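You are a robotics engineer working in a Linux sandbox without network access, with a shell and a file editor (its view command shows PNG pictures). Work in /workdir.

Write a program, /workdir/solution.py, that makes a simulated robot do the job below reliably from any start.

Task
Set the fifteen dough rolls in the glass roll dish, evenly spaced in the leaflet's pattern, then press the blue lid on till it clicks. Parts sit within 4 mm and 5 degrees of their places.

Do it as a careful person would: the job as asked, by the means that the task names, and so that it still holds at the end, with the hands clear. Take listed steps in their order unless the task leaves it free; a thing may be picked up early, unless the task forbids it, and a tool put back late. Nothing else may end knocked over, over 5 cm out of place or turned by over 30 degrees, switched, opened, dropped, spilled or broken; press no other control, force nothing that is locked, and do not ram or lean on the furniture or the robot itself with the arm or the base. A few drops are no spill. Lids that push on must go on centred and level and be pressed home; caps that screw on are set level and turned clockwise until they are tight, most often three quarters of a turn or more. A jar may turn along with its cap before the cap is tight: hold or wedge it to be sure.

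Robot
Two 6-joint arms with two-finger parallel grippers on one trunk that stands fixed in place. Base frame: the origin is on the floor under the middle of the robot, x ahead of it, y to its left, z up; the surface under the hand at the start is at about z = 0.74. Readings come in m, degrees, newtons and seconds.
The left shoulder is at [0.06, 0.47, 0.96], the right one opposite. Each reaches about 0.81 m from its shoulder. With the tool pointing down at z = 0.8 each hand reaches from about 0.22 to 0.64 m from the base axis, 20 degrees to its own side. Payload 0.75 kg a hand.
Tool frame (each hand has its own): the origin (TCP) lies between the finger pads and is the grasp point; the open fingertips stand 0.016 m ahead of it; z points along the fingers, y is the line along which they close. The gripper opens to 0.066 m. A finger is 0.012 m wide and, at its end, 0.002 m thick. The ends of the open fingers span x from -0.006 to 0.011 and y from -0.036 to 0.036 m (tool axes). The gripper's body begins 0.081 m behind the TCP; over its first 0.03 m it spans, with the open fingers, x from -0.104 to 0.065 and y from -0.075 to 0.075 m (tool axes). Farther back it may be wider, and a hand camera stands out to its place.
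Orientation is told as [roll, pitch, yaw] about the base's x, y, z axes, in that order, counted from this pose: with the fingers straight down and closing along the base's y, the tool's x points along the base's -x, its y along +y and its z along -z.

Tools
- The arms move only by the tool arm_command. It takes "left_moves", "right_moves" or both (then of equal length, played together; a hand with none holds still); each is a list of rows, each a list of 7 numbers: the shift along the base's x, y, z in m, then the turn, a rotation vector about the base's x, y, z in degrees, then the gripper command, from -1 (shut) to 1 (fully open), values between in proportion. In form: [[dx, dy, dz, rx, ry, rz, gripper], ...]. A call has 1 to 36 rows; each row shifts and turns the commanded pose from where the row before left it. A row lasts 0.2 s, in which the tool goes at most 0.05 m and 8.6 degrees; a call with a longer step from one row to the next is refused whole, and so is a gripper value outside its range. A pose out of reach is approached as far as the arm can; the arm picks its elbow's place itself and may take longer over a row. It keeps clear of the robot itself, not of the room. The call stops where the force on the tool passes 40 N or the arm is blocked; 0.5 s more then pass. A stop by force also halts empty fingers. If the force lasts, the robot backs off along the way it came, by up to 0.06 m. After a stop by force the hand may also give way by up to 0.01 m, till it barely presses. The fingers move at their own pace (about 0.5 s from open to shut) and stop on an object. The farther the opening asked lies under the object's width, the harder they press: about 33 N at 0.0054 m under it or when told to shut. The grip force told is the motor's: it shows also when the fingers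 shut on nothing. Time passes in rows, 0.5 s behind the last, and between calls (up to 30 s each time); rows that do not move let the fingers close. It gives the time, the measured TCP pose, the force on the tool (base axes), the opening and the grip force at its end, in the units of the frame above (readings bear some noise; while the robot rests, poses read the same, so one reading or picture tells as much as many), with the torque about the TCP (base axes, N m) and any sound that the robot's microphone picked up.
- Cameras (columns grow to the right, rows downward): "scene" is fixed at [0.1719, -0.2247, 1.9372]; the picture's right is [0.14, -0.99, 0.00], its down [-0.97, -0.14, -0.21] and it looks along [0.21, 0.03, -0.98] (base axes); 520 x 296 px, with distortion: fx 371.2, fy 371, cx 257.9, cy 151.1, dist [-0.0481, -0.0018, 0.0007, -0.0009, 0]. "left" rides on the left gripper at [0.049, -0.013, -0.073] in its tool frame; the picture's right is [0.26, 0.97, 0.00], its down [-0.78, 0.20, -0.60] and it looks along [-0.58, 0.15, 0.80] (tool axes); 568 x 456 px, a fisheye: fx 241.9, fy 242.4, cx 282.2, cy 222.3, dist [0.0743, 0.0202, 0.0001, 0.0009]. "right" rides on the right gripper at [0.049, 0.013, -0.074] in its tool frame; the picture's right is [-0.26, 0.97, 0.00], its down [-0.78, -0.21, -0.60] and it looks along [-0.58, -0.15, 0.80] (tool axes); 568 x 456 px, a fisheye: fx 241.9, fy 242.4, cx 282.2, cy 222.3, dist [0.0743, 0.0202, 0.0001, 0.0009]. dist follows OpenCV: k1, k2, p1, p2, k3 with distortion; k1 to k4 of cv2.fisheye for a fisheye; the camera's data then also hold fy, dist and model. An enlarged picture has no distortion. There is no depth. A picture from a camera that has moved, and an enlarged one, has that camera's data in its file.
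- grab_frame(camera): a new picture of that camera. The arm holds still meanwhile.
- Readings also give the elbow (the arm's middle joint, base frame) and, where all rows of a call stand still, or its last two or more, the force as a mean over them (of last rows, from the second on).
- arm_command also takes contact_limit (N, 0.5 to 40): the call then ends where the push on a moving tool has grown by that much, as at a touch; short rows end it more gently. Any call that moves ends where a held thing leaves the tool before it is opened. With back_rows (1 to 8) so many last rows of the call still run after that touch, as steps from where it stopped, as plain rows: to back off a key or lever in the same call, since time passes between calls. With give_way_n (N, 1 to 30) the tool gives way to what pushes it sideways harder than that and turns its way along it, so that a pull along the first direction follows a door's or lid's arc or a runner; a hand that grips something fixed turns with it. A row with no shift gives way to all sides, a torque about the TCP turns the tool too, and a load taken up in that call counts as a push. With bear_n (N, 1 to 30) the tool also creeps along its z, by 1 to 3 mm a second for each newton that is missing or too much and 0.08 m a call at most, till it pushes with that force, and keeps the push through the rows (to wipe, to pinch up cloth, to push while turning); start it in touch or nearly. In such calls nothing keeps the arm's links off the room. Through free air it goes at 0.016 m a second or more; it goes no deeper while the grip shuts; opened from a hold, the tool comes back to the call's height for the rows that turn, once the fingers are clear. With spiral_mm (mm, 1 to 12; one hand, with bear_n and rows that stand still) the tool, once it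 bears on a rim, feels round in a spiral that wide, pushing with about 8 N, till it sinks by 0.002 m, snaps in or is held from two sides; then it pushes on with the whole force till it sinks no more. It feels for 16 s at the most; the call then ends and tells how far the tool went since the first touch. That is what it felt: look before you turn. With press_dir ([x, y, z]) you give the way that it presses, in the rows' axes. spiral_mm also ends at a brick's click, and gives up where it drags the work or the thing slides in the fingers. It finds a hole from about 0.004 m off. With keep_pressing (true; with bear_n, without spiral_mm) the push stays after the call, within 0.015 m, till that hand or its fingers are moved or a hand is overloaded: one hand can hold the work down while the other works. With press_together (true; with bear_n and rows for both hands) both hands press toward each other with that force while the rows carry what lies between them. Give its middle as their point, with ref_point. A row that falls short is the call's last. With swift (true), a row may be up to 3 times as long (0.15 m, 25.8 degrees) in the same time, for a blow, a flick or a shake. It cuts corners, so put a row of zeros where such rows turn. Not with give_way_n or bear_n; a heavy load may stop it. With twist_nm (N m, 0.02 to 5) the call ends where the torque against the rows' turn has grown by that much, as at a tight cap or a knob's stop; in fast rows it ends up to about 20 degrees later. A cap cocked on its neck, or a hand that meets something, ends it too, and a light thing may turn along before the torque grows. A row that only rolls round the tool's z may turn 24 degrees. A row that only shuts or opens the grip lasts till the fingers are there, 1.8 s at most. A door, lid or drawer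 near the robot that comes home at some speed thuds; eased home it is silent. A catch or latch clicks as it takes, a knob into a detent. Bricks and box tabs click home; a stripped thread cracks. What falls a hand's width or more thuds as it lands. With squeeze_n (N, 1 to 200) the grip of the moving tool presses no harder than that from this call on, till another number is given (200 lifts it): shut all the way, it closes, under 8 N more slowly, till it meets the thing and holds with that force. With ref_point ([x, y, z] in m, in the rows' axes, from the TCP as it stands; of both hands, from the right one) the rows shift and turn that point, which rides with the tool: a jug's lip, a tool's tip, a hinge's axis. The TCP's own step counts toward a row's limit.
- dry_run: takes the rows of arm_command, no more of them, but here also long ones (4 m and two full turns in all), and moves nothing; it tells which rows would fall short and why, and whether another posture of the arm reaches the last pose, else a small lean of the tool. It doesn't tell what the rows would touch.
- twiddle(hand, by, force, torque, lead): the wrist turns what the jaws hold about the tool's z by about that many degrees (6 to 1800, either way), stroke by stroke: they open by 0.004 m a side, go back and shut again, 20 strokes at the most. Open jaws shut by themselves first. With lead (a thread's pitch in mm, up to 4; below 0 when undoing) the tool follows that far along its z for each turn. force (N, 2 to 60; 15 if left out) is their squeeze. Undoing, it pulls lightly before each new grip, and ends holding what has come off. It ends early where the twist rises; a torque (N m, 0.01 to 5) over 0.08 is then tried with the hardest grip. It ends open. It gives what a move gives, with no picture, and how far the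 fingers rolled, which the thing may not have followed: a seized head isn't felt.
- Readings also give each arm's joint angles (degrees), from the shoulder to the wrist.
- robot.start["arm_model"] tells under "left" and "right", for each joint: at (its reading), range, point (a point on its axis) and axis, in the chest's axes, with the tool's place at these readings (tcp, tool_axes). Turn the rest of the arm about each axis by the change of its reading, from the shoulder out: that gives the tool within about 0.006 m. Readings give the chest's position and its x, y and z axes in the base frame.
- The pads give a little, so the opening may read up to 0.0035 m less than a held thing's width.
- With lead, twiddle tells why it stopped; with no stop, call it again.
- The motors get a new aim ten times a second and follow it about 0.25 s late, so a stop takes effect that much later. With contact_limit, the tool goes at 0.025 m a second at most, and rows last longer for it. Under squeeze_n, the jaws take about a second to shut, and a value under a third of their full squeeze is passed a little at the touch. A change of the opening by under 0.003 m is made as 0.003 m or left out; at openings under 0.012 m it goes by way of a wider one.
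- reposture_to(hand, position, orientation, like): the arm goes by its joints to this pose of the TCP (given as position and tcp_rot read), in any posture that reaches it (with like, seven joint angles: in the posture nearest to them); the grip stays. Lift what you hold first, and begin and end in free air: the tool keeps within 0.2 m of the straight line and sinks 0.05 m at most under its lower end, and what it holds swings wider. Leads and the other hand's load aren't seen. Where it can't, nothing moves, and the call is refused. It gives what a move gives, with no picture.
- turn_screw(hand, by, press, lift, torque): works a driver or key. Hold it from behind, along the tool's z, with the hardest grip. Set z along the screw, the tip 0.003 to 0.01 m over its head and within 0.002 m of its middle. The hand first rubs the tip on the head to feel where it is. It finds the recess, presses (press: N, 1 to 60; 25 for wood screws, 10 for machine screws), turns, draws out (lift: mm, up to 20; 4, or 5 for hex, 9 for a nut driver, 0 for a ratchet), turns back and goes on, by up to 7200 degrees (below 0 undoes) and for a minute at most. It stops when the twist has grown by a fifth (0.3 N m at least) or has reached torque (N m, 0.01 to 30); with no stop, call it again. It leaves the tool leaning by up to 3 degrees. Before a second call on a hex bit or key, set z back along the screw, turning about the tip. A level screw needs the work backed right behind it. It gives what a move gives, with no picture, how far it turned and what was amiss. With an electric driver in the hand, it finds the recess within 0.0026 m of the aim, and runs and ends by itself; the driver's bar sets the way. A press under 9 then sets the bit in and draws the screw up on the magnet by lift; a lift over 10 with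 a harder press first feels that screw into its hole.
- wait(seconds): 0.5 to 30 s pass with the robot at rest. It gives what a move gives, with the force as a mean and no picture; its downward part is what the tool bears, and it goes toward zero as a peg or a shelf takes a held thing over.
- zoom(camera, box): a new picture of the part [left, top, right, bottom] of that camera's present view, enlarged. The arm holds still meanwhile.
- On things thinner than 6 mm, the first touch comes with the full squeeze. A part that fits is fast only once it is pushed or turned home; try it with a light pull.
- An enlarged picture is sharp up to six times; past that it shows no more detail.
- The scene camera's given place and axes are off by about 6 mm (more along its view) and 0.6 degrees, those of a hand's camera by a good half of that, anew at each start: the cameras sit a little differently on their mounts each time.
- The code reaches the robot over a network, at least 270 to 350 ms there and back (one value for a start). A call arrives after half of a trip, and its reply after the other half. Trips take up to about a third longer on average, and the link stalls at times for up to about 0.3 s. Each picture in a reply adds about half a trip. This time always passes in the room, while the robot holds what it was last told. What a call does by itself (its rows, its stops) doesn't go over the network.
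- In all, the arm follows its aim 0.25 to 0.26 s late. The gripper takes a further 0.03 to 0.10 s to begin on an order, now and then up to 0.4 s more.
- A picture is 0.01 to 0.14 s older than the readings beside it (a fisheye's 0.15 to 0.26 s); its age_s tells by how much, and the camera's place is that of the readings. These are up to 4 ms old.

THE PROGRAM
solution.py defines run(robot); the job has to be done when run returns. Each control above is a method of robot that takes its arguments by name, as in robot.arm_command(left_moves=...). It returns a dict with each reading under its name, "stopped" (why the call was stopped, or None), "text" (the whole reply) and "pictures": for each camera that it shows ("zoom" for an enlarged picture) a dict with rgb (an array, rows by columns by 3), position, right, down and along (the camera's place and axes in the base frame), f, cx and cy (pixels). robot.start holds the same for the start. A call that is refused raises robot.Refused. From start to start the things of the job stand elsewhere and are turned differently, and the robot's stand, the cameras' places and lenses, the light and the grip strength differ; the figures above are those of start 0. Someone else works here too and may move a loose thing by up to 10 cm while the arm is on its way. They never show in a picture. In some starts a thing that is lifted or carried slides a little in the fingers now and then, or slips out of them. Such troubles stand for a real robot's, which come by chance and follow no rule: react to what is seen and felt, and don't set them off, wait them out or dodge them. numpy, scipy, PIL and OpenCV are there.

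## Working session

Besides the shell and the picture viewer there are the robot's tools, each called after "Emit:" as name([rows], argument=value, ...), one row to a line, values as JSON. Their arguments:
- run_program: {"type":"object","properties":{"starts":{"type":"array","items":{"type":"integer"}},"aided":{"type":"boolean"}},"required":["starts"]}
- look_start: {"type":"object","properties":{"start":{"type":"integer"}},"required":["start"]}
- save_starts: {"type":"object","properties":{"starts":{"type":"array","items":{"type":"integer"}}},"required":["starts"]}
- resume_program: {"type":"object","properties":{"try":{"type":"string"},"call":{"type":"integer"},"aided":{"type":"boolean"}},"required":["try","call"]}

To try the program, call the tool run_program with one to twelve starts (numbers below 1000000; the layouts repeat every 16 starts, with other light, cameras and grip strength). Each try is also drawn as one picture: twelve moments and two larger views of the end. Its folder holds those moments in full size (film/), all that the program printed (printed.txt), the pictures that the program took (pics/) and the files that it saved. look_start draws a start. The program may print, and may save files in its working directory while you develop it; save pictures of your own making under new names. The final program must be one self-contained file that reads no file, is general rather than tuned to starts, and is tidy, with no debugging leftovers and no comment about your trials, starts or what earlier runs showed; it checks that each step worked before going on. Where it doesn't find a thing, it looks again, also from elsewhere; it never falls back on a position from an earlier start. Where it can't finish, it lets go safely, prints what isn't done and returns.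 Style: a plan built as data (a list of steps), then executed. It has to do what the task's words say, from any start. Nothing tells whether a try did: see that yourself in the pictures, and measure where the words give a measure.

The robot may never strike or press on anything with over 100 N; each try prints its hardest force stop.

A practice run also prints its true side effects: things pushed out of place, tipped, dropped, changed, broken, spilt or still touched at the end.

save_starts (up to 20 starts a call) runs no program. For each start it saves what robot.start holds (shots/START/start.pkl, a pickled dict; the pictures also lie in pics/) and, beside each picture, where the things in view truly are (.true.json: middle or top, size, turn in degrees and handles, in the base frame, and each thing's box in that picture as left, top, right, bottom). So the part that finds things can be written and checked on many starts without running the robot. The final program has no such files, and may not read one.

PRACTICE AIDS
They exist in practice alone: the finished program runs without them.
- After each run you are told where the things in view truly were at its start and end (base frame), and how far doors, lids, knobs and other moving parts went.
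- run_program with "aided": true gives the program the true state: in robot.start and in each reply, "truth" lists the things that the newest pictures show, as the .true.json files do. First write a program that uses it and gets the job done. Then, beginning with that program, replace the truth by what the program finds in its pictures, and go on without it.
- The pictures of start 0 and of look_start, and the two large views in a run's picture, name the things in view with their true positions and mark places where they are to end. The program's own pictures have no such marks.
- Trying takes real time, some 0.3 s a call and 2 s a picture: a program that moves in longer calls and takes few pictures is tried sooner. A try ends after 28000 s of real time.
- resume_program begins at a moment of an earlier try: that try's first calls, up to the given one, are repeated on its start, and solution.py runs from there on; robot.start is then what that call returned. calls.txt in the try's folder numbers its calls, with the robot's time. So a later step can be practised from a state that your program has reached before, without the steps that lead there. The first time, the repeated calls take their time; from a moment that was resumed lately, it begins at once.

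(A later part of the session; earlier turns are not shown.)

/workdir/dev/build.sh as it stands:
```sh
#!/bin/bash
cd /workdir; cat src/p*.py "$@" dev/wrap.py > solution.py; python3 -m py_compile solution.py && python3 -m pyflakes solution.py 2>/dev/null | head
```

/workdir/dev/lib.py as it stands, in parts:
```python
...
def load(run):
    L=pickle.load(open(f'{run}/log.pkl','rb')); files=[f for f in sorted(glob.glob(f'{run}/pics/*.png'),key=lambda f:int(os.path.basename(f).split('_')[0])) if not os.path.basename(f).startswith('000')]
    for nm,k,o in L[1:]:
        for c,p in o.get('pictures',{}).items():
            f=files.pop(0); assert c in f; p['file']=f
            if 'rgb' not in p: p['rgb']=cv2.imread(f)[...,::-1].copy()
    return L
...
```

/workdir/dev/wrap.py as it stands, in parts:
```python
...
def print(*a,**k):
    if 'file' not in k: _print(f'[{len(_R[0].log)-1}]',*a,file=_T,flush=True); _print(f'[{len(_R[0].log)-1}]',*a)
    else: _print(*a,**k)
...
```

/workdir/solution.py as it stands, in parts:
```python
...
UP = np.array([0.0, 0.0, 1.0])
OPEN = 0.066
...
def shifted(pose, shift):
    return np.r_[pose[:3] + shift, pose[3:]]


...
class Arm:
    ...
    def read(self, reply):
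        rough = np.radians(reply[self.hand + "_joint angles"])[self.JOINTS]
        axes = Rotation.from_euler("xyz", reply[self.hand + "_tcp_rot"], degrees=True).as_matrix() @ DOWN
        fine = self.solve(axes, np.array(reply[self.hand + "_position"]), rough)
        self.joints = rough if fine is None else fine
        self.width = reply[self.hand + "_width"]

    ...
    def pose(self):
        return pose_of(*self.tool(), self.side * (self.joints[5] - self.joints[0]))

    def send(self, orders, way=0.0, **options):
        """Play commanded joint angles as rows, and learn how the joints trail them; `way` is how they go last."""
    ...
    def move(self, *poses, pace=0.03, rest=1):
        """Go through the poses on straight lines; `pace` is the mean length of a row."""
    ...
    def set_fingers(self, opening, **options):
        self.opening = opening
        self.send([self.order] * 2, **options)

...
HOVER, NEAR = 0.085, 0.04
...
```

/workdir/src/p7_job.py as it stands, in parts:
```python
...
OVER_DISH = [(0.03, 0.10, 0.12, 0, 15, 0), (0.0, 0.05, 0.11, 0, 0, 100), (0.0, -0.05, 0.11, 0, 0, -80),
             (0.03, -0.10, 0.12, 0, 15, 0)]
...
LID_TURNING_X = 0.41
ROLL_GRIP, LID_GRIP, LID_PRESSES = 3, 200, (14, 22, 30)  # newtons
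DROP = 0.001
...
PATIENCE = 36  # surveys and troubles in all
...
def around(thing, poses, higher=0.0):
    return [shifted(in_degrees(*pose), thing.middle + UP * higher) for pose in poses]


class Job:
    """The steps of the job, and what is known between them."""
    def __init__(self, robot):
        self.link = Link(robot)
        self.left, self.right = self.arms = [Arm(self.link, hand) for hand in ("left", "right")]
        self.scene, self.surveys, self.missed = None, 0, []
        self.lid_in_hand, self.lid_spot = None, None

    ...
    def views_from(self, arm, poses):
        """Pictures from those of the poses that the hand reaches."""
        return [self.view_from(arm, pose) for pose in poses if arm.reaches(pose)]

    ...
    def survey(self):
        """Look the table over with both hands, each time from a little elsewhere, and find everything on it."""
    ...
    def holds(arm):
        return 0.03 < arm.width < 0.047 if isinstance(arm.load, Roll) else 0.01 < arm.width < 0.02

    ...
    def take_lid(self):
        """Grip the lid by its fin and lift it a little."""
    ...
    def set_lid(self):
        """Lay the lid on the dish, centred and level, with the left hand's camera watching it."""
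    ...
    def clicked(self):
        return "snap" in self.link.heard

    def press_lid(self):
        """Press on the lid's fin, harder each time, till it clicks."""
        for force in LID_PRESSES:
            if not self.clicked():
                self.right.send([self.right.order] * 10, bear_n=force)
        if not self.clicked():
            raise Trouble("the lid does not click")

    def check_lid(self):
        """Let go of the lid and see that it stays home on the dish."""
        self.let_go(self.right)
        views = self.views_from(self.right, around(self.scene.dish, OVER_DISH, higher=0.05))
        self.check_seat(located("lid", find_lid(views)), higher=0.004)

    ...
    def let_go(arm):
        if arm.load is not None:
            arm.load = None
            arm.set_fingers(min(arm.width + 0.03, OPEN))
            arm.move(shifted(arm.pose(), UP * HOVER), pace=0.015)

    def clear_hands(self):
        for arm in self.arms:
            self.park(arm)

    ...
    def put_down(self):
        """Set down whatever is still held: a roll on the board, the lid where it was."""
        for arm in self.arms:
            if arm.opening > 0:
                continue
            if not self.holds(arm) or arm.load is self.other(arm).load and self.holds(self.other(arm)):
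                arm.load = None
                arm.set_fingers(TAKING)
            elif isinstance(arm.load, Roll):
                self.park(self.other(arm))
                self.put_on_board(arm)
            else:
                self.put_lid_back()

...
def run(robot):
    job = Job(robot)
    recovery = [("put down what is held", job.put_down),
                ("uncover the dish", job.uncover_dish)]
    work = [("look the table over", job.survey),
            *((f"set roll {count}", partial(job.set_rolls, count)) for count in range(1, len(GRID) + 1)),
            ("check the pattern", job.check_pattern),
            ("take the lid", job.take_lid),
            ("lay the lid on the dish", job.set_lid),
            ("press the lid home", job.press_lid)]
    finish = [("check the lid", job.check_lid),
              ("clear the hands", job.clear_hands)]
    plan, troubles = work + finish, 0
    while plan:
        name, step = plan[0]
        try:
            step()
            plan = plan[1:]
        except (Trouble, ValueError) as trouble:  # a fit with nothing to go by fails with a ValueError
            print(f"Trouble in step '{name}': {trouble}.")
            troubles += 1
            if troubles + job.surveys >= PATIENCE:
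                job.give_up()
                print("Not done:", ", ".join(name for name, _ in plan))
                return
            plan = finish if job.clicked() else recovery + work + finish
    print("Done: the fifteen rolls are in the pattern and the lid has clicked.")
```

View /workdir/runs/019_start210/film.png

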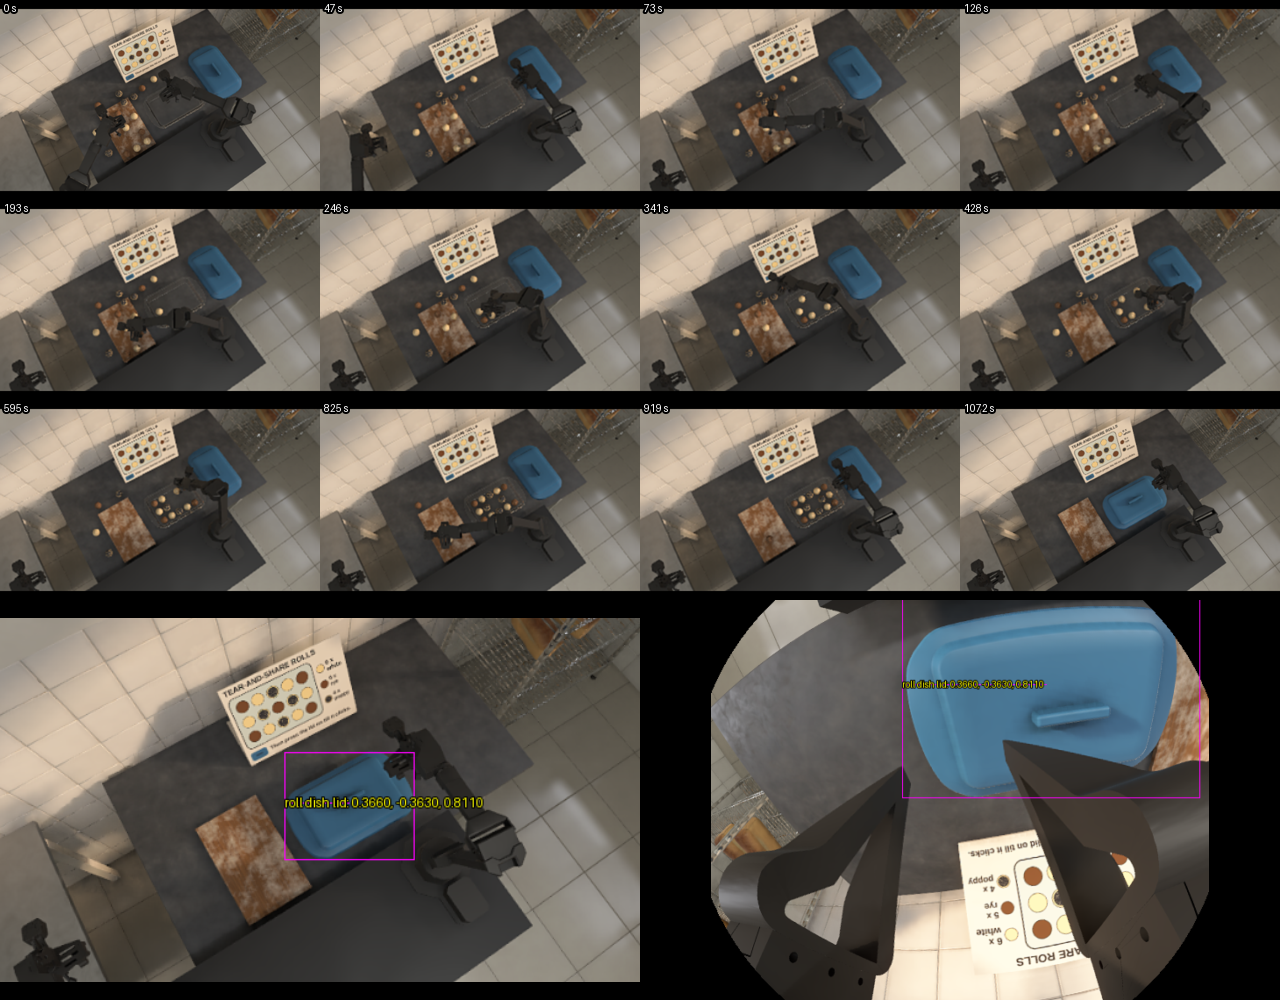

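```bash
cd /workdir; python3 - <<'E'
import pickle,glob,numpy as np
for r in sorted(glob.glob('/workdir/runs/01[26]_*/log.pkl')):
    L=pickle.load(open(r,'rb')); ks=[k for k,(nm,a,o) in enumerate(L) if 'bear_n' in a]
    k0=ks[0]-1
    while L[k0][0]!='arm_command': k0-=1
    print(r.split('/')[3][5:].ljust(9),' | '.join('%s%s z%.1f F%s w%.0f'%(L[k][1].get('bear_n',''),'*'*bool(L[k][2].get('heard')),1000*L[k][2]['right_position'][2]-800,np.round(L[k][2]['right_force']).astype(int).tolist(),1000*L[k][2]['right_width']) for k in [k0]+list(range(ks[0],ks[-1]+3))))
print(L[ks[-1]][2]['text'])
print(L[ks[-1]+1][2]['text'])
E
ls -la --time-style=full-iso runs/019_start2*/printed.txt | cut -c30-; cat runs/019_start210/pics/556_right.json
```

```text
tart48     z33.1 F[0, 0, 5] w16 | 14 z32.9 F[-4, -2, 14] w16 | 22* z31.6 F[-10, -6, 21] w16 |  z27.9 F[-4, -2, 15] w44 |  z104.6 F[0, 0, -6] w45
tart49     z40.5 F[-3, 0, 6] w16 | 14 z40.6 F[-4, -1, 16] w16 | 22* z39.3 F[-10, -6, 22] w16 |  z39.3 F[2, 1, 1] w46 |  z118.2 F[1, 0, -5] w46
tart51     z34.7 F[-1, 1, 8] w16 | 14 z34.5 F[-3, -1, 13] w16 | 22* z33.4 F[-7, -5, 26] w16 |  z29.3 F[-5, -3, 15] w44 |  z106.3 F[0, 1, -5] w46
tart55     z34.4 F[-1, -1, 8] w15 | 14 z34.2 F[-3, -3, 14] w15 | 22* z33.1 F[-4, -4, 22] w15 |  z28.9 F[-6, -2, 16] w44 |  z106.6 F[1, 2, -5] w45
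tart58     z35.5 F[-1, 2, 3] w16 | 14 z34.7 F[-3, -2, 13] w16 | 22* z33.4 F[-8, -5, 21] w16 |  z33.5 F[2, 2, 0] w46 |  z108.5 F[1, 1, -5] w46
tart59     z34.4 F[1, 2, 13] w16 | 14 z34.4 F[0, 0, 13] w16 | 22* z32.9 F[-7, -4, 23] w16 |  z27.6 F[0, 1, 9] w46 |  z104.4 F[0, 0, -6] w46
tart60     z35.0 F[1, 2, 6] w15 | 14 z34.8 F[-2, -1, 13] w15 | 22* z33.8 F[-3, -4, 20] w15 |  z33.9 F[-2, 0, -1] w46 |  z108.6 F[1, 1, -6] w46
tart61     z35.8 F[2, 0, 11] w16 | 14 z35.7 F[-3, -2, 14] w16 | 22* z34.4 F[-4, -3, 22] w16 |  z34.4 F[-2, -3, 0] w45 |  z111.3 F[0, 0, -6] w45
tart63     z33.4 F[0, 0, 8] w16 | 14 z33.2 F[-2, -2, 14] w16 | 22* z31.8 F[-7, -4, 22] w16 |  z31.9 F[-2, -1, 0] w46 |  z107.8 F[0, 1, -6] w46
tart66     z32.0 F[-3, 2, 10] w15 | 14 z31.9 F[-3, 1, 17] w15 | 22* z30.7 F[-8, -1, 21] w15 |  z28.7 F[1, 0, 10] w45 |  z111.3 F[0, 0, -6] w45
tart68     z34.7 F[-1, 1, 8] w16 | 14 z34.5 F[-5, -2, 15] w16 | 22* z33.2 F[-9, -4, 24] w16 |  z28.5 F[1, 1, 8] w46 |  z107.4 F[0, 0, -6] w46
tart70     z35.3 F[0, 2, 8] w15 | 14 z35.0 F[-4, 0, 16] w15 | 22* z33.9 F[-7, -3, 22] w15 |  z34.1 F[-2, 0, -1] w46 |  z115.0 F[0, 0, -5] w46
tart100    z33.7 F[0, 1, 11] w16 | 14 z33.5 F[-3, -1, 16] w16 | 22* z32.5 F[-8, -2, 21] w16 |  z29.1 F[0, 1, 7] w45 |  z108.1 F[1, 1, -6] w45
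tart101    z34.3 F[0, 0, 9] w16 | 14 z34.3 F[-1, -1, 13] w16 | 22* z33.0 F[-7, -5, 22] w16 |  z28.4 F[-2, -2, 9] w45 |  z104.0 F[1, 0, -5] w46
tart102    z34.4 F[-1, 1, 9] w15 | 14 z34.2 F[-3, 0, 15] w15 | 22* z32.9 F[-7, -2, 23] w15 |  z33.1 F[3, 1, 1] w46 |  z113.2 F[1, 1, -5] w46
tart103    z35.9 F[-1, 0, 5] w16 | 14 z35.7 F[-4, -4, 14] w16 | 22* z33.7 F[-9, -6, 22] w16 |  z29.3 F[-1, -1, 6] w45 |  z106.7 F[1, 2, -6] w46
tart104    z33.8 F[1, 1, 9] w15 | 14 z33.5 F[-1, 1, 14] w15 | 22* z32.4 F[-4, 0, 21] w15 |  z28.3 F[-4, -1, 7] w45 |  z105.9 F[0, 1, -6] w45
tart105    z32.9 F[1, 2, 9] w16 | 14 z32.8 F[0, 1, 15] w16 | 22* z31.6 F[-3, -3, 19] w16 |  z27.5 F[-3, 0, 16] w45 |  z99.0 F[0, 1, -5] w45
tart107    z33.6 F[-2, -3, 11] w16 | 14 z33.5 F[-2, -3, 14] w16 | 22* z32.2 F[-7, -5, 23] w16 |  z27.5 F[0, 0, 9] w46 |  z106.2 F[0, 0, -7] w45
tart109    z38.7 F[-1, -2, 14] w16 | 14 z38.7 F[-3, -2, 14] w16 | 22* z37.4 F[-5, -5, 21] w16 |  z37.5 F[-3, -3, 0] w46 |  z114.4 F[0, 0, -6] w46
tart110    z33.1 F[0, 1, 6] w16 | 14 z33.0 F[-4, -2, 14] w16 | 22* z31.6 F[-7, -7, 23] w16 |  z27.9 F[0, -2, 10] w45 |  z102.6 F[0, 0, -6] w46
tart111    z32.1 F[-1, 1, 8] w15 | 14 z32.0 F[0, 0, 13] w15 | 22* z30.9 F[-3, -1, 20] w15 |  z31.0 F[-1, 0, 0] w45 |  z106.3 F[2, 3, -5] w45
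tart97     z33.5 F[-1, 0, 14] w16 | 14 z33.5 F[-1, 0, 16] w16 | 22* z32.1 F[-8, -5, 22] w16 |  z32.1 F[0, -1, 0] w46 |  z109.0 F[2, 2, -5] w46
tart98     z33.4 F[-3, 0, 15] w16 | 14 z33.4 F[-3, 0, 15] w16 | 22* z32.0 F[-5, -1, 22] w16 |  z28.6 F[-1, 0, 13] w45 |  z109.2 F[1, 0, -5] w46
time_s: 1781.0
left_position: [0.3199, 0.4983, 1.0051]
left_tcp_rot: [-3.0, -0.4, 0.7]
left_force: [-2.9, -1.3, -1.8]
left_mean force: [-3.53, -0.96, -2.2]
left_moment: [-0.04, -0.19, 0.03]
left_width: 0.0656
left_gripper_force: 0.1
left_joint angles: [-8.5, -17.3, 0.0, 118.8, 3.0, 78.6, -8.5]
left_elbow: [0.0278, 0.4652, 1.2639]
right_position: [0.3652, -0.3648, 0.832]
right_tcp_rot: [0.6, -1.6, 86.1]
right_force: [-5.4, -0.6, 22.0]
right_mean force: [-5.26, -1.34, 21.74]
right_moment: [-0.35, 0.4, 0.05]
right_width: 0.0156
right_gripper_force: 29.1
right_joint angles: [18.0, 10.1, 0.0, 125.1, 2.3, 44.8, -69.8]
right_elbow: [0.1661, -0.4361, 1.245]
right joints allow a turn about the tool's z of: [240.0, -100.0]
chest position: [-0.0004, 0.0001, 0.96]
chest axes: [[1.0, 0.0, 0.0004], [0.0, 1.0, -0.0002], [-0.0004, 0.0002, 1.0]]
heard: snap
time_s: 1782.4
left_position: [0.32, 0.4984, 1.0052]
left_tcp_rot: [-3.0, -0.4, 0.7]
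left_force: [-2.5, -0.8, -2.3]
left_mean force: [-3.23, -0.74, -1.5]
left_moment: [-0.04, -0.18, 0.01]
left_width: 0.0656
left_gripper_force: 0.1
left_joint angles: [-8.5, -17.3, 0.0, 118.8, 3.0, 78.6, -8.5]
left_elbow: [0.0278, 0.4652, 1.2639]
right_position: [0.3643, -0.365, 0.8286]
right_tcp_rot: [0.7, -1.7, 86.2]
right_force: [-1.4, -0.5, 13.0]
right_mean force: [-2.43, -0.53, 13.84]
right_moment: [-0.19, -0.11, 0.03]
right_width: 0.0448
right_gripper_force: 0.1
right_joint angles: [17.9, 10.6, 0.0, 125.4, 2.6, 44.0, -70.2]
right_elbow: [0.1678, -0.4348, 1.2438]
right joints allow a turn about the tool's z of: [240.0, -100.0]
chest position: [-0.0002, 0.0, 0.96]
chest axes: [[1.0, 0.0, 0.0003], [0.0, 1.0, -0.0001], [-0.0003, 0.0001, 1.0]]
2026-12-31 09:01:37.948025308 +0000 runs/019_start208/printed.txt
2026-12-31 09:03:18.436594631 +0000 runs/019_start209/printed.txt
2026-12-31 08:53:49.800882549 +0000 runs/019_start210/printed.txt
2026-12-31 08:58:51.437357782 +0000 runs/019_start211/printed.txt
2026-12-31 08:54:07.016003750 +0000 runs/019_start212/printed.txt
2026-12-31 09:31:09.689430958 +0000 runs/019_start213/printed.txt
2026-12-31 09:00:19.756960978 +0000 runs/019_start214/printed.txt
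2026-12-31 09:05:46.986215867 +0000 runs/019_start215/printed.txt
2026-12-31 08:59:35.552019456 +0000 runs/019_start216/printed.txt
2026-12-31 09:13:58.068060690 +0000 runs/019_start217/printed.txt
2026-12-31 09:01:48.512025813 +0000 runs/019_start218/printed.txt
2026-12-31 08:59:37.900019569 +0000 runs/019_start219/printed.txt
{"position": [0.3497, -0.4143, 0.9069], "right": [-0.9442, 0.3287, 0.0205], "down": [0.2712, 0.7406, 0.6149], "along": [0.187, 0.5862, -0.7884], "f": 241.9, "cx": 282.2, "cy": 222.3, "fy": 242.4, "dist": [0.0743, 0.0202, 0.0001, 0.0009], "model": "fisheye", "age_s": 0.175}
```

```bash
cd /workdir; cp solution.py dev/final_019.py; python3 - <<'E'
def sub(f,a,b):
    s=open(f).read(); assert s.count(a)==1,(f,a,s.count(a)); open(f,'w').write(s.replace(a,b))
f='src/p7_job.py'
sub(f,'''ROLL_GRIP, LID_GRIP, LID_PRESSES = 3, 200, (14, 22, 30)  # newtons''','''ROLL_GRIP, LID_GRIP, LID_PRESSES, LID_TOUCH = 3, 200, (14, 22, 30), 2  # newtons''')
sub(f,'''        """Press on the lid's fin, harder each time, till it clicks."""
        for force in LID_PRESSES:
            if not self.clicked():
                self.right.send([self.right.order] * 10, bear_n=force)
''','''        """Press on the lid's fin, harder each time, till it clicks; then ease off."""
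        for force in LID_PRESSES:
            if not self.clicked():
                self.right.send([self.right.order] * 10, bear_n=force)
        self.right.send([self.right.order] * 10, bear_n=LID_TOUCH)
''')
sub(f,'''            arm.load = None
            arm.set_fingers(min(arm.width + 0.03, OPEN))
            arm.move(shifted(arm.pose(), UP * HOVER), pace=0.015)
''','''            arm.set_fingers(min(arm.width + 0.03, OPEN))
            arm.move(shifted(arm.pose(), UP * HOVER), pace=0.015)
            arm.load = None
''')
sub(f,'''            if arm.opening > 0:
                continue
            if not self.holds(arm) or''','''            if arm.opening > 0:
                arm.load = None
            elif not self.holds(arm) or''')
sub(f,'''        views = self.views_from(self.right, around(self.scene.dish, OVER_DISH, higher=0.05))
''','''        views = self.views_from(self.right, around(self.scene.dish, OVER_DISH, 0.05 + 0.015 * (self.troubles % 4)))
''')
sub(f,'''        self.scene, self.surveys, self.missed = None, 0, []
''','''        self.scene, self.surveys, self.troubles, self.missed = None, 0, 0, []
''')
sub(f,'''    plan, troubles = work + finish, 0
''','''    plan = work + finish
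''')
sub(f,'''            troubles += 1
            if troubles + job.surveys >= PATIENCE:''','''            job.troubles += 1
            if job.troubles + job.surveys >= PATIENCE:''')
E
cat > dev/lidonly.py <<'E'

# ---- development only: the lid steps alone, on the empty dish
def run(robot):
    job=Job(robot); job.survey(); job.take_lid(); job.set_lid(); job.press_lid(); job.check_lid(); job.clear_hands()
    L=robot.log; ks=[k for k,(nm,a,o) in enumerate(L) if 'bear_n' in a]
    print(' | '.join('%s%s z%.1f F%s w%.0f'%(L[k][1].get('bear_n',''),'*'*bool(L[k][2].get('heard')),1000*L[k][2]['right_position'][2]-800,np.round(L[k][2]['right_force']).astype(int).tolist(),1000*L[k][2]['right_width']) for k in range(ks[0],ks[-1]+3)))
E
dev/build.sh dev/lidonly.py
```

```text
(no output)
```

Emit:
run_program(starts=[210,219,48,105,51,55], aided=true)

```text
start 210: the program ran to its end; ended at 232 s after 97 calls; force stops 0; side effects: none; picture: runs/020_start210/film.png
truly, at the start (base frame, m): glass roll dish middle [0.366, -0.363, 0.767], turned -92.0 degrees; rye dough roll middle [0.616, 0.071, 0.758], turned 150.0 degrees; white dough roll middle [0.245, -0.082, 0.77], turned -40.0 degrees; poppy seed dough roll middle [0.616, -0.086, 0.758], turned 139.0 degrees; white dough roll middle [0.388, -0.012, 0.77], turned 81.0 degrees; rye dough roll middle [0.245, 0.064, 0.77], turned 110.0 degrees; white dough roll middle [0.583, -0.336, 0.758], turned -2.0 degrees; poppy seed dough roll middle [0.546, -0.161, 0.758], turned -80.0 degrees; rye dough roll middle [0.568, -0.236, 0.758], turned -41.0 degrees; poppy seed dough roll middle [0.541, -0.083, 0.77], turned -109.0 degrees; white dough roll middle [0.241, -0.007, 0.77], turned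 0.0 degrees; rye dough roll middle [0.312, -0.084, 0.77], turned 50.0 degrees; white dough roll middle [0.463, 0.163, 0.758], turned 162.0 degrees; poppy seed dough roll middle [0.309, 0.155, 0.758], turned -47.0 degrees; white dough roll middle [0.425, -0.094, 0.77], turned -168.0 degrees; rye dough roll middle [0.494, -0.011, 0.77], turned 176.0 degrees
truly, at the end (base frame, m): rye dough roll middle [0.616, 0.071, 0.758], turned 150.0 degrees; white dough roll middle [0.245, -0.082, 0.77], turned -40.0 degrees; poppy seed dough roll middle [0.616, -0.086, 0.758], turned 139.0 degrees; white dough roll middle [0.388, -0.012, 0.77], turned 81.0 degrees; rye dough roll middle [0.245, 0.064, 0.77], turned 110.0 degrees; white dough roll middle [0.583, -0.336, 0.758], turned -2.0 degrees; poppy seed dough roll middle [0.546, -0.161, 0.758], turned -80.0 degrees; rye dough roll middle [0.568, -0.236, 0.758], turned -41.0 degrees; poppy seed dough roll middle [0.541, -0.083, 0.77], turned -109.0 degrees; white dough roll middle [0.241, -0.007, 0.77], turned 0.0 degrees; rye dough roll middle [0.312, -0.084, 0.77], turned 50.0 degrees; white dough roll middle [0.463, 0.163, 0.758], turned 162.0 degrees; poppy seed dough roll middle [0.309, 0.155, 0.758], turned -47.0 degrees; white dough roll middle [0.425, -0.094, 0.77], turned -168.0 degrees; rye dough roll middle [0.494, -0.011, 0.77], turned 176.0 degrees; roll dish lid middle [0.364, -0.364, 0.811], turned 88.0 degrees
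[97] 14 z33.8 F[-2, -1, 16] w16 | 22* z32.6 F[-6, -2, 21] w16 | 2 z32.6 F[-2, 0, 5] w16 |  z32.5 F[2, 1, 2] w46 |  z119.4 F[1, 1, -5] w46
calls 98 cpu 11s

start 219: the program ran to its end; ended at 235 s after 94 calls; force stops 0; side effects: none; picture: runs/020_start219/film.png
truly, at the start (base frame, m): glass roll dish middle [0.339, -0.246, 0.767], turned -95.0 degrees; rye dough roll middle [0.461, 0.11, 0.77], turned -4.0 degrees; white dough roll middle [0.359, 0.239, 0.758], turned 97.0 degrees; poppy seed dough roll middle [0.599, 0.146, 0.758], turned -95.0 degrees; white dough roll middle [0.568, 0.245, 0.758], turned 94.0 degrees; rye dough roll middle [0.245, 0.164, 0.77], turned 110.0 degrees; white dough roll middle [0.42, 0.021, 0.77], turned 93.0 degrees; poppy seed dough roll middle [0.316, 0.087, 0.77], turned -150.0 degrees; rye dough roll middle [0.427, 0.232, 0.758], turned -177.0 degrees; poppy seed dough roll middle [0.545, -0.052, 0.758], turned 50.0 degrees; white dough roll middle [0.241, 0.093, 0.77], turned 0.0 degrees; rye dough roll middle [0.312, 0.016, 0.77], turned 50.0 degrees; white dough roll middle [0.539, 0.04, 0.77], turned 138.0 degrees; poppy seed dough roll middle [0.256, 0.233, 0.758], turned 6.0 degrees; white dough roll middle [0.531, -0.139, 0.758], turned -2.0 degrees; rye dough roll middle [0.379, 0.166, 0.77], turned -29.0 degrees
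truly, at the end (base frame, m): rye dough roll middle [0.461, 0.11, 0.77], turned -4.0 degrees; white dough roll middle [0.359, 0.239, 0.758], turned 97.0 degrees; poppy seed dough roll middle [0.599, 0.146, 0.758], turned -95.0 degrees; white dough roll middle [0.568, 0.245, 0.758], turned 94.0 degrees; rye dough roll middle [0.245, 0.164, 0.77], turned 110.0 degrees; white dough roll middle [0.42, 0.021, 0.77], turned 93.0 degrees; poppy seed dough roll middle [0.316, 0.087, 0.77], turned -150.0 degrees; rye dough roll middle [0.427, 0.232, 0.758], turned -177.0 degrees; poppy seed dough roll middle [0.545, -0.052, 0.758], turned 50.0 degrees; white dough roll middle [0.241, 0.093, 0.77], turned 0.0 degrees; rye dough roll middle [0.312, 0.016, 0.77], turned 50.0 degrees; white dough roll middle [0.539, 0.04, 0.77], turned 138.0 degrees; poppy seed dough roll middle [0.256, 0.233, 0.758], turned 6.0 degrees; white dough roll middle [0.531, -0.139, 0.758], turned -2.0 degrees; rye dough roll middle [0.379, 0.166, 0.77], turned -29.0 degrees; roll dish lid middle [0.338, -0.247, 0.811], turned -95.0 degrees
[94] 14 z34.8 F[-1, -2, 15] w15 | 22* z34.1 F[-4, -3, 21] w15 | 2 z34.0 F[2, 2, 10] w15 |  z32.7 F[1, 2, 3] w46 |  z114.6 F[-1, -1, -6] w46
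calls 95 cpu 11s

start 48: the program ran to its end; ended at 200 s after 83 calls; force stops 0; side effects: roll lid is still touched; picture: runs/020_start48/film.png
truly, at the start (base frame, m): glass roll dish middle [0.353, -0.263, 0.767], turned -91.0 degrees; rye dough roll middle [0.462, 0.161, 0.77], turned 60.0 degrees; white dough roll middle [0.258, -0.015, 0.77], turned 129.0 degrees; poppy seed dough roll middle [0.535, 0.167, 0.77], turned 90.0 degrees; white dough roll middle [0.509, 0.249, 0.758], turned -139.0 degrees; rye dough roll middle [0.25, 0.096, 0.77], turned 77.0 degrees; white dough roll middle [0.541, -0.176, 0.758], turned 112.0 degrees; poppy seed dough roll middle [0.436, 0.069, 0.77], turned 97.0 degrees; rye dough roll middle [0.269, 0.236, 0.758], turned -99.0 degrees; poppy seed dough roll middle [0.622, 0.094, 0.758], turned -128.0 degrees; white dough roll middle [0.453, -0.014, 0.77], turned 158.0 degrees; rye dough roll middle [0.333, 0.004, 0.77], turned 0.0 degrees; white dough roll middle [0.427, 0.233, 0.758], turned -89.0 degrees; poppy seed dough roll middle [0.338, 0.255, 0.758], turned -2.0 degrees; white dough roll middle [0.529, 0.065, 0.77], turned -157.0 degrees; roll dish lid middle [0.387, -0.629, 0.766], turned 2.0 degrees
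truly, at the end (base frame, m): glass roll dish middle [0.353, -0.263, 0.767], turned -91.0 degrees; rye dough roll middle [0.462, 0.161, 0.77], turned 60.0 degrees; white dough roll middle [0.258, -0.015, 0.77], turned 129.0 degrees; poppy seed dough roll middle [0.535, 0.167, 0.77], turned 90.0 degrees; white dough roll middle [0.509, 0.249, 0.758], turned -139.0 degrees; rye dough roll middle [0.25, 0.096, 0.77], turned 77.0 degrees; white dough roll middle [0.541, -0.176, 0.758], turned 112.0 degrees; poppy seed dough roll middle [0.436, 0.069, 0.77], turned 97.0 degrees; rye dough roll middle [0.269, 0.236, 0.758], turned -99.0 degrees; poppy seed dough roll middle [0.622, 0.094, 0.758], turned -128.0 degrees; white dough roll middle [0.453, -0.014, 0.77], turned 158.0 degrees; rye dough roll middle [0.333, 0.004, 0.77], turned 0.0 degrees; white dough roll middle [0.427, 0.233, 0.758], turned -89.0 degrees; poppy seed dough roll middle [0.338, 0.255, 0.758], turned -2.0 degrees; white dough roll middle [0.529, 0.065, 0.77], turned -157.0 degrees; rye dough roll middle [0.566, -0.043, 0.758], turned -24.0 degrees
[83] Traceback (most recent call last):
  File "solution.py", line 1519, in run
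    try: _run(r)
         ~~~~^^^
  File "solution.py", line 1468, in run
    job=Job(robot); job.survey(); job.take_lid(); job.set_lid(); job.press_lid(); job.check_lid(); job.clear_hands()
                                                                 ~~~~~~~~~~~~~^^
  File "solution.py", line 1504, in g
    try: out=f(self,*a,**k); note['out']=_plain(out); return out
             ~^^^^^^^^^^^^^
  File "solution.py", line 1369, in press_lid
    raise Trouble("the lid does not click")
<run_path>.Trouble: the lid does not click

calls 84 cpu 11s

start 105: the program ran to its end; ended at 233 s after 101 calls; force stops 0; side effects: none; picture: runs/020_start105/film.png
truly, at the start (base frame, m): glass roll dish middle [0.375, -0.15, 0.767], turned -90.0 degrees; rye dough roll middle [0.455, 0.261, 0.77], turned -90.0 degrees; white dough roll middle [0.298, 0.351, 0.758], turned -96.0 degrees; poppy seed dough roll middle [0.468, 0.333, 0.758], turned -180.0 degrees; white dough roll middle [0.582, 0.224, 0.764], turned -99.0 degrees; rye dough roll middle [0.245, 0.264, 0.77], turned 110.0 degrees; white dough roll middle [0.534, -0.001, 0.758], turned -176.0 degrees; poppy seed dough roll middle [0.49, 0.164, 0.77], turned 176.0 degrees; rye dough roll middle [0.37, 0.36, 0.758], turned -7.0 degrees; poppy seed dough roll middle [0.588, 0.329, 0.758], turned -99.0 degrees; white dough roll middle [0.241, 0.193, 0.77], turned 0.0 degrees; rye dough roll middle [0.607, 0.083, 0.76], turned 95.0 degrees; white dough roll middle [0.387, 0.147, 0.77], turned 109.0 degrees; poppy seed dough roll middle [0.312, 0.262, 0.77], turned 150.0 degrees; white dough roll middle [0.284, 0.092, 0.77], turned 137.0 degrees; rye dough roll middle [0.55, -0.099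, 0.758], turned -51.0 degrees
truly, at the end (base frame, m): rye dough roll middle [0.455, 0.261, 0.77], turned -90.0 degrees; white dough roll middle [0.298, 0.351, 0.758], turned -96.0 degrees; poppy seed dough roll middle [0.468, 0.333, 0.758], turned -180.0 degrees; white dough roll middle [0.582, 0.224, 0.764], turned -99.0 degrees; rye dough roll middle [0.245, 0.264, 0.77], turned 110.0 degrees; white dough roll middle [0.534, -0.001, 0.758], turned -176.0 degrees; poppy seed dough roll middle [0.49, 0.164, 0.77], turned 176.0 degrees; rye dough roll middle [0.37, 0.36, 0.758], turned -7.0 degrees; poppy seed dough roll middle [0.588, 0.329, 0.758], turned -99.0 degrees; white dough roll middle [0.241, 0.193, 0.77], turned 0.0 degrees; rye dough roll middle [0.607, 0.083, 0.76], turned 95.0 degrees; white dough roll middle [0.387, 0.147, 0.77], turned 109.0 degrees; poppy seed dough roll middle [0.312, 0.262, 0.77], turned 150.0 degrees; white dough roll middle [0.284, 0.092, 0.77], turned 137.0 degrees; rye dough roll middle [0.55, -0.099, 0.758], turned -51.0 degrees; roll dish lid middle [0.375, -0.151, 0.811], turned 90.0 degrees
[101] 14 z34.0 F[-4, -3, 14] w16 | 22* z32.8 F[-8, -6, 20] w16 | 2 z32.9 F[-2, -2, 7] w16 |  z30.6 F[-2, 0, 3] w45 |  z110.9 F[0, -1, -6] w45
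calls 102 cpu 11s

start 51: the program ran to its end; ended at 227 s after 91 calls; force stops 0; side effects: none; picture: runs/020_start51/film.png
truly, at the start (base frame, m): glass roll dish middle [0.357, -0.246, 0.767], turned -89.0 degrees; rye dough roll middle [0.382, 0.247, 0.758], turned 61.0 degrees; white dough roll middle [0.296, 0.005, 0.77], turned -153.0 degrees; poppy seed dough roll middle [0.475, 0.154, 0.77], turned -32.0 degrees; white dough roll middle [0.386, 0.167, 0.77], turned 60.0 degrees; rye dough roll middle [0.279, 0.161, 0.77], turned -170.0 degrees; white dough roll middle [0.498, 0.244, 0.758], turned -98.0 degrees; poppy seed dough roll middle [0.619, 0.064, 0.758], turned -40.0 degrees; rye dough roll middle [0.384, 0.091, 0.77], turned -100.0 degrees; poppy seed dough roll middle [0.575, -0.222, 0.758], turned -97.0 degrees; white dough roll middle [0.241, 0.093, 0.77], turned 0.0 degrees; rye dough roll middle [0.544, -0.116, 0.758], turned -148.0 degrees; white dough roll middle [0.374, -0.003, 0.77], turned -104.0 degrees; poppy seed dough roll middle [0.3, 0.253, 0.758], turned -48.0 degrees; white dough roll middle [0.46, 0.038, 0.77], turned 80.0 degrees; rye dough roll middle [0.543, 0.007, 0.77], turned -41.0 degrees
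truly, at the end (base frame, m): rye dough roll middle [0.382, 0.247, 0.758], turned 61.0 degrees; white dough roll middle [0.296, 0.005, 0.77], turned -153.0 degrees; poppy seed dough roll middle [0.475, 0.154, 0.77], turned -32.0 degrees; white dough roll middle [0.386, 0.167, 0.77], turned 60.0 degrees; rye dough roll middle [0.279, 0.161, 0.77], turned -170.0 degrees; white dough roll middle [0.498, 0.244, 0.758], turned -98.0 degrees; poppy seed dough roll middle [0.619, 0.064, 0.758], turned -40.0 degrees; rye dough roll middle [0.384, 0.091, 0.77], turned -100.0 degrees; poppy seed dough roll middle [0.575, -0.222, 0.758], turned -97.0 degrees; white dough roll middle [0.241, 0.093, 0.77], turned 0.0 degrees; rye dough roll middle [0.544, -0.116, 0.758], turned -148.0 degrees; white dough roll middle [0.374, -0.003, 0.77], turned -104.0 degrees; poppy seed dough roll middle [0.3, 0.253, 0.758], turned -48.0 degrees; white dough roll middle [0.46, 0.038, 0.77], turned 80.0 degrees; rye dough roll middle [0.543, 0.007, 0.77], turned -41.0 degrees; roll dish lid middle [0.356, -0.247, 0.811], turned 91.0 degrees
[91] 14 z35.5 F[-4, -2, 14] w16 | 22* z34.4 F[-7, -4, 22] w16 | 2 z34.5 F[0, -2, 9] w16 |  z33.0 F[-1, -1, 3] w46 |  z117.3 F[1, 1, -5] w46
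calls 92 cpu 11s

start 55: the program ran to its end; ended at 236 s after 93 calls; force stops 0; side effects: none; picture: runs/020_start55/film.png
truly, at the start (base frame, m): glass roll dish middle [0.365, -0.247, 0.767], turned -90.0 degrees; rye dough roll middle [0.502, 0.177, 0.77], turned 75.0 degrees; white dough roll middle [0.431, 0.006, 0.77], turned 162.0 degrees; poppy seed dough roll middle [0.511, 0.101, 0.77], turned 91.0 degrees; white dough roll middle [0.386, 0.167, 0.77], turned 60.0 degrees; rye dough roll middle [0.245, 0.164, 0.77], turned 110.0 degrees; white dough roll middle [0.608, 0.125, 0.758], turned -78.0 degrees; poppy seed dough roll middle [0.297, 0.239, 0.758], turned -120.0 degrees; rye dough roll middle [0.416, 0.091, 0.77], turned -130.0 degrees; poppy seed dough roll middle [0.565, -0.151, 0.758], turned -90.0 degrees; white dough roll middle [0.241, 0.093, 0.77], turned 0.0 degrees; rye dough roll middle [0.312, 0.016, 0.77], turned 50.0 degrees; white dough roll middle [0.517, 0.267, 0.758], turned 153.0 degrees; poppy seed dough roll middle [0.312, 0.162, 0.77], turned 150.0 degrees; white dough roll middle [0.588, 0.217, 0.758], turned 97.0 degrees; rye dough roll middle [0.416, 0.237, 0.758], turned 168.0 degrees
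truly, at the end (base frame, m): rye dough roll middle [0.502, 0.177, 0.77], turned 75.0 degrees; white dough roll middle [0.431, 0.006, 0.77], turned 162.0 degrees; poppy seed dough roll middle [0.511, 0.101, 0.77], turned 91.0 degrees; white dough roll middle [0.386, 0.167, 0.77], turned 60.0 degrees; rye dough roll middle [0.245, 0.164, 0.77], turned 110.0 degrees; white dough roll middle [0.608, 0.125, 0.758], turned -78.0 degrees; poppy seed dough roll middle [0.297, 0.239, 0.758], turned -120.0 degrees; rye dough roll middle [0.416, 0.091, 0.77], turned -130.0 degrees; poppy seed dough roll middle [0.565, -0.151, 0.758], turned -90.0 degrees; white dough roll middle [0.241, 0.093, 0.77], turned 0.0 degrees; rye dough roll middle [0.312, 0.016, 0.77], turned 50.0 degrees; white dough roll middle [0.517, 0.267, 0.758], turned 153.0 degrees; poppy seed dough roll middle [0.312, 0.162, 0.77], turned 150.0 degrees; white dough roll middle [0.588, 0.217, 0.758], turned 97.0 degrees; rye dough roll middle [0.416, 0.237, 0.758], turned 168.0 degrees; roll dish lid middle [0.365, -0.247, 0.811], turned 91.0 degrees
[93] 14 z34.6 F[-4, -1, 14] w15 | 22* z33.6 F[-8, -4, 20] w15 | 2 z33.6 F[0, 1, 3] w15 |  z32.4 F[-1, 1, 4] w45 |  z115.9 F[2, 1, -6] w45
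calls 94 cpu 11s
```

```bash
cd /workdir; python3 - <<'E'
import pickle,glob,numpy as np
np.set_printoptions(precision=4,suppress=True,linewidth=200)
r='/workdir/runs/020_start48/'
L=pickle.load(open(r+'log.pkl','rb')); N=pickle.load(open(r+'notes.pkl','rb'))
for k in range(53,len(L)):
    nm,a,o=L[k]
    T=[(t['name'][:9],t.get('centre'),t.get('yaw'),t.get('tilt')) for t in o.get('truth',[]) if 'dish' in t['name']]
    print(k,nm,a.get('camera',''),[h[:5] for h in a if 'moves' in h],a.get('bear_n',''),o.get('heard',''),o.get('right_position'),o.get('right_tcp_rot'),o.get('right_force'),o.get('right_width'),T if nm=='grab_frame' else '')
for n in N:
    if n['name'] in('see_held_lid',): print(n['n0'],n['out']['middle'],n['out']['axes'][:,2],np.degrees(np.arctan2(n['out']['axes'][1,0],n['out']['axes'][0,0])),'dish',n['dish']['middle'],n['dish']['axes'][:,2],np.degrees(np.arctan2(n['dish']['axes'][1,0],n['dish']['axes'][0,0])))
E
```

```text
53 grab_frame right []   None None None None [('glass rol', [0.353, -0.263, 0.767], -91.0, 0)]
54 arm_command  ['right']   [0.3869, -0.6286, 0.8721] [-3.3, 0.6, 4.0] [-4.7, 2.0, 0.5] 0.05 
55 grab_frame right []   None None None None [('glass rol', [0.353, -0.263, 0.767], -91.0, 0), ('roll dish', [0.387, -0.629, 0.766], 2.0, 0)]
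56 arm_command  ['right']   [0.3879, -0.6308, 0.8299] [-3.4, 0.2, 4.7] [2.2, -1.9, 2.9] 0.05 
57 arm_command  ['right']   [0.387, -0.6304, 0.8269] [-3.2, 0.5, 4.7] [-1.0, -0.7, 2.0] 0.05 
58 grab_frame right []   None None None None [('glass rol', [0.353, -0.263, 0.767], -91.0, 0), ('roll dish', [0.387, -0.629, 0.766], 2.0, 0)]
59 arm_command  ['right']   [0.3884, -0.6287, 0.79] [-2.8, 0.3, 4.7] [1.4, -0.6, 3.1] 0.05 
60 arm_command  ['right']   [0.3877, -0.6295, 0.7877] [-3.0, 0.3, 4.5] [1.3, -1.8, 3.1] 0.05 
61 arm_command  ['right']   [0.387, -0.6296, 0.787] [-2.9, 0.4, 4.4] [-1.1, 1.5, 4.0] 0.0155 
62 arm_command  ['right']   [0.3854, -0.6287, 0.7972] [-2.3, 0.9, 4.0] [-0.7, 0.9, -7.8] 0.0155 
63 grab_frame right []   None None None None [('glass rol', [0.353, -0.263, 0.767], -91.0, 0), ('roll dish', [0.386, -0.628, 0.776], 1.0, 0)]
64 arm_command  ['right']   [0.3612, -0.3007, 0.8995] [-2.0, 2.5, 90.6] [-6.0, -4.6, -3.0] 0.0155 
65 arm_command  ['right']   [0.3561, -0.2614, 0.8604] [-2.4, 1.9, 90.7] [2.1, 0.8, 2.2] 0.0155 
66 arm_command  ['left_']   [0.355, -0.2621, 0.8593] [-2.2, 2.0, 90.7] [0.6, 0.7, 1.4] 0.0155 
67 grab_frame left []   None None None None [('glass rol', [0.353, -0.263, 0.767], -91.0, 0)]
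68 arm_command  ['left_']   [0.3547, -0.2622, 0.8589] [-2.2, 2.0, 90.7] [0.0, 0.4, 0.4] 0.0155 
69 grab_frame left []   None None None None [('glass rol', [0.353, -0.263, 0.767], -91.0, 0)]
70 grab_frame right []   None None None None [('glass rol', [0.353, -0.263, 0.767], -91.0, 0)]
71 arm_command  ['right']   [0.355, -0.2645, 0.8498] [-2.6, 2.5, 91.4] [1.3, 0.7, 1.7] 0.0155 
72 arm_command  ['right']   [0.3551, -0.2645, 0.8475] [-2.6, 2.5, 91.4] [1.1, 1.0, 1.6] 0.0155 
73 arm_command  ['right']   [0.3541, -0.2646, 0.8456] [-2.1, 2.9, 91.0] [-6.1, -4.9, -0.4] 0.0155 
74 arm_command  ['right']   [0.356, -0.2632, 0.8434] [-2.1, 2.8, 90.9] [-4.0, -2.9, -0.1] 0.0155 
75 arm_command  ['right']   [0.355, -0.2632, 0.8437] [-1.8, 2.8, 90.5] [-4.4, -2.7, -1.1] 0.0155 
76 arm_command  ['right']   [0.3572, -0.2631, 0.8357] [-2.5, 2.5, 90.8] [1.1, 1.2, 13.1] 0.0155 
77 grab_frame left []   None None None None [('glass rol', [0.353, -0.263, 0.767], -91.0, 0)]
78 grab_frame right []   None None None None [('glass rol', [0.353, -0.263, 0.767], -91.0, 0)]
79 arm_command  ['left_']   [0.3572, -0.263, 0.8357] [-2.6, 2.4, 90.8] [0.1, 1.6, 12.0] 0.0155 
80 arm_command  ['right'] 14  [0.3573, -0.263, 0.8356] [-2.6, 2.3, 90.9] [-1.6, -0.1, 16.0] 0.0155 
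81 arm_command  ['right'] 22  [0.3576, -0.2627, 0.8354] [-2.9, 2.1, 91.0] [-4.6, -3.0, 23.2] 0.0155 
82 arm_command  ['right'] 30  [0.3604, -0.2605, 0.8332] [-3.6, 1.4, 91.3] [-7.3, -4.1, 33.6] 0.0158 
83 arm_command  ['right'] 2  [0.3559, -0.2634, 0.833] [-2.3, 2.2, 91.2] [-2.2, 0.1, 6.2] 0.0155 
62 [ 0.3819 -0.6269  0.7487] [ 0.0022 -0.0049  1.    ] 1.3104058461730486 dish [ 0.3501 -0.2614  0.7936] [-0.0013 -0.0012  1.    ] 88.83373575555734
69 [ 0.3511 -0.2578  0.8114] [-0.0022 -0.0149  0.9999] 88.63816488756554 dish [ 0.3501 -0.2614  0.7936] [-0.0013 -0.0012  1.    ] 88.83373575555734
77 [ 0.3526 -0.2619  0.7887] [ 0.0228 -0.0113  0.9997] 88.32819849100638 dish [ 0.3501 -0.2614  0.7936] [-0.0013 -0.0012  1.    ] 88.83373575555734
```

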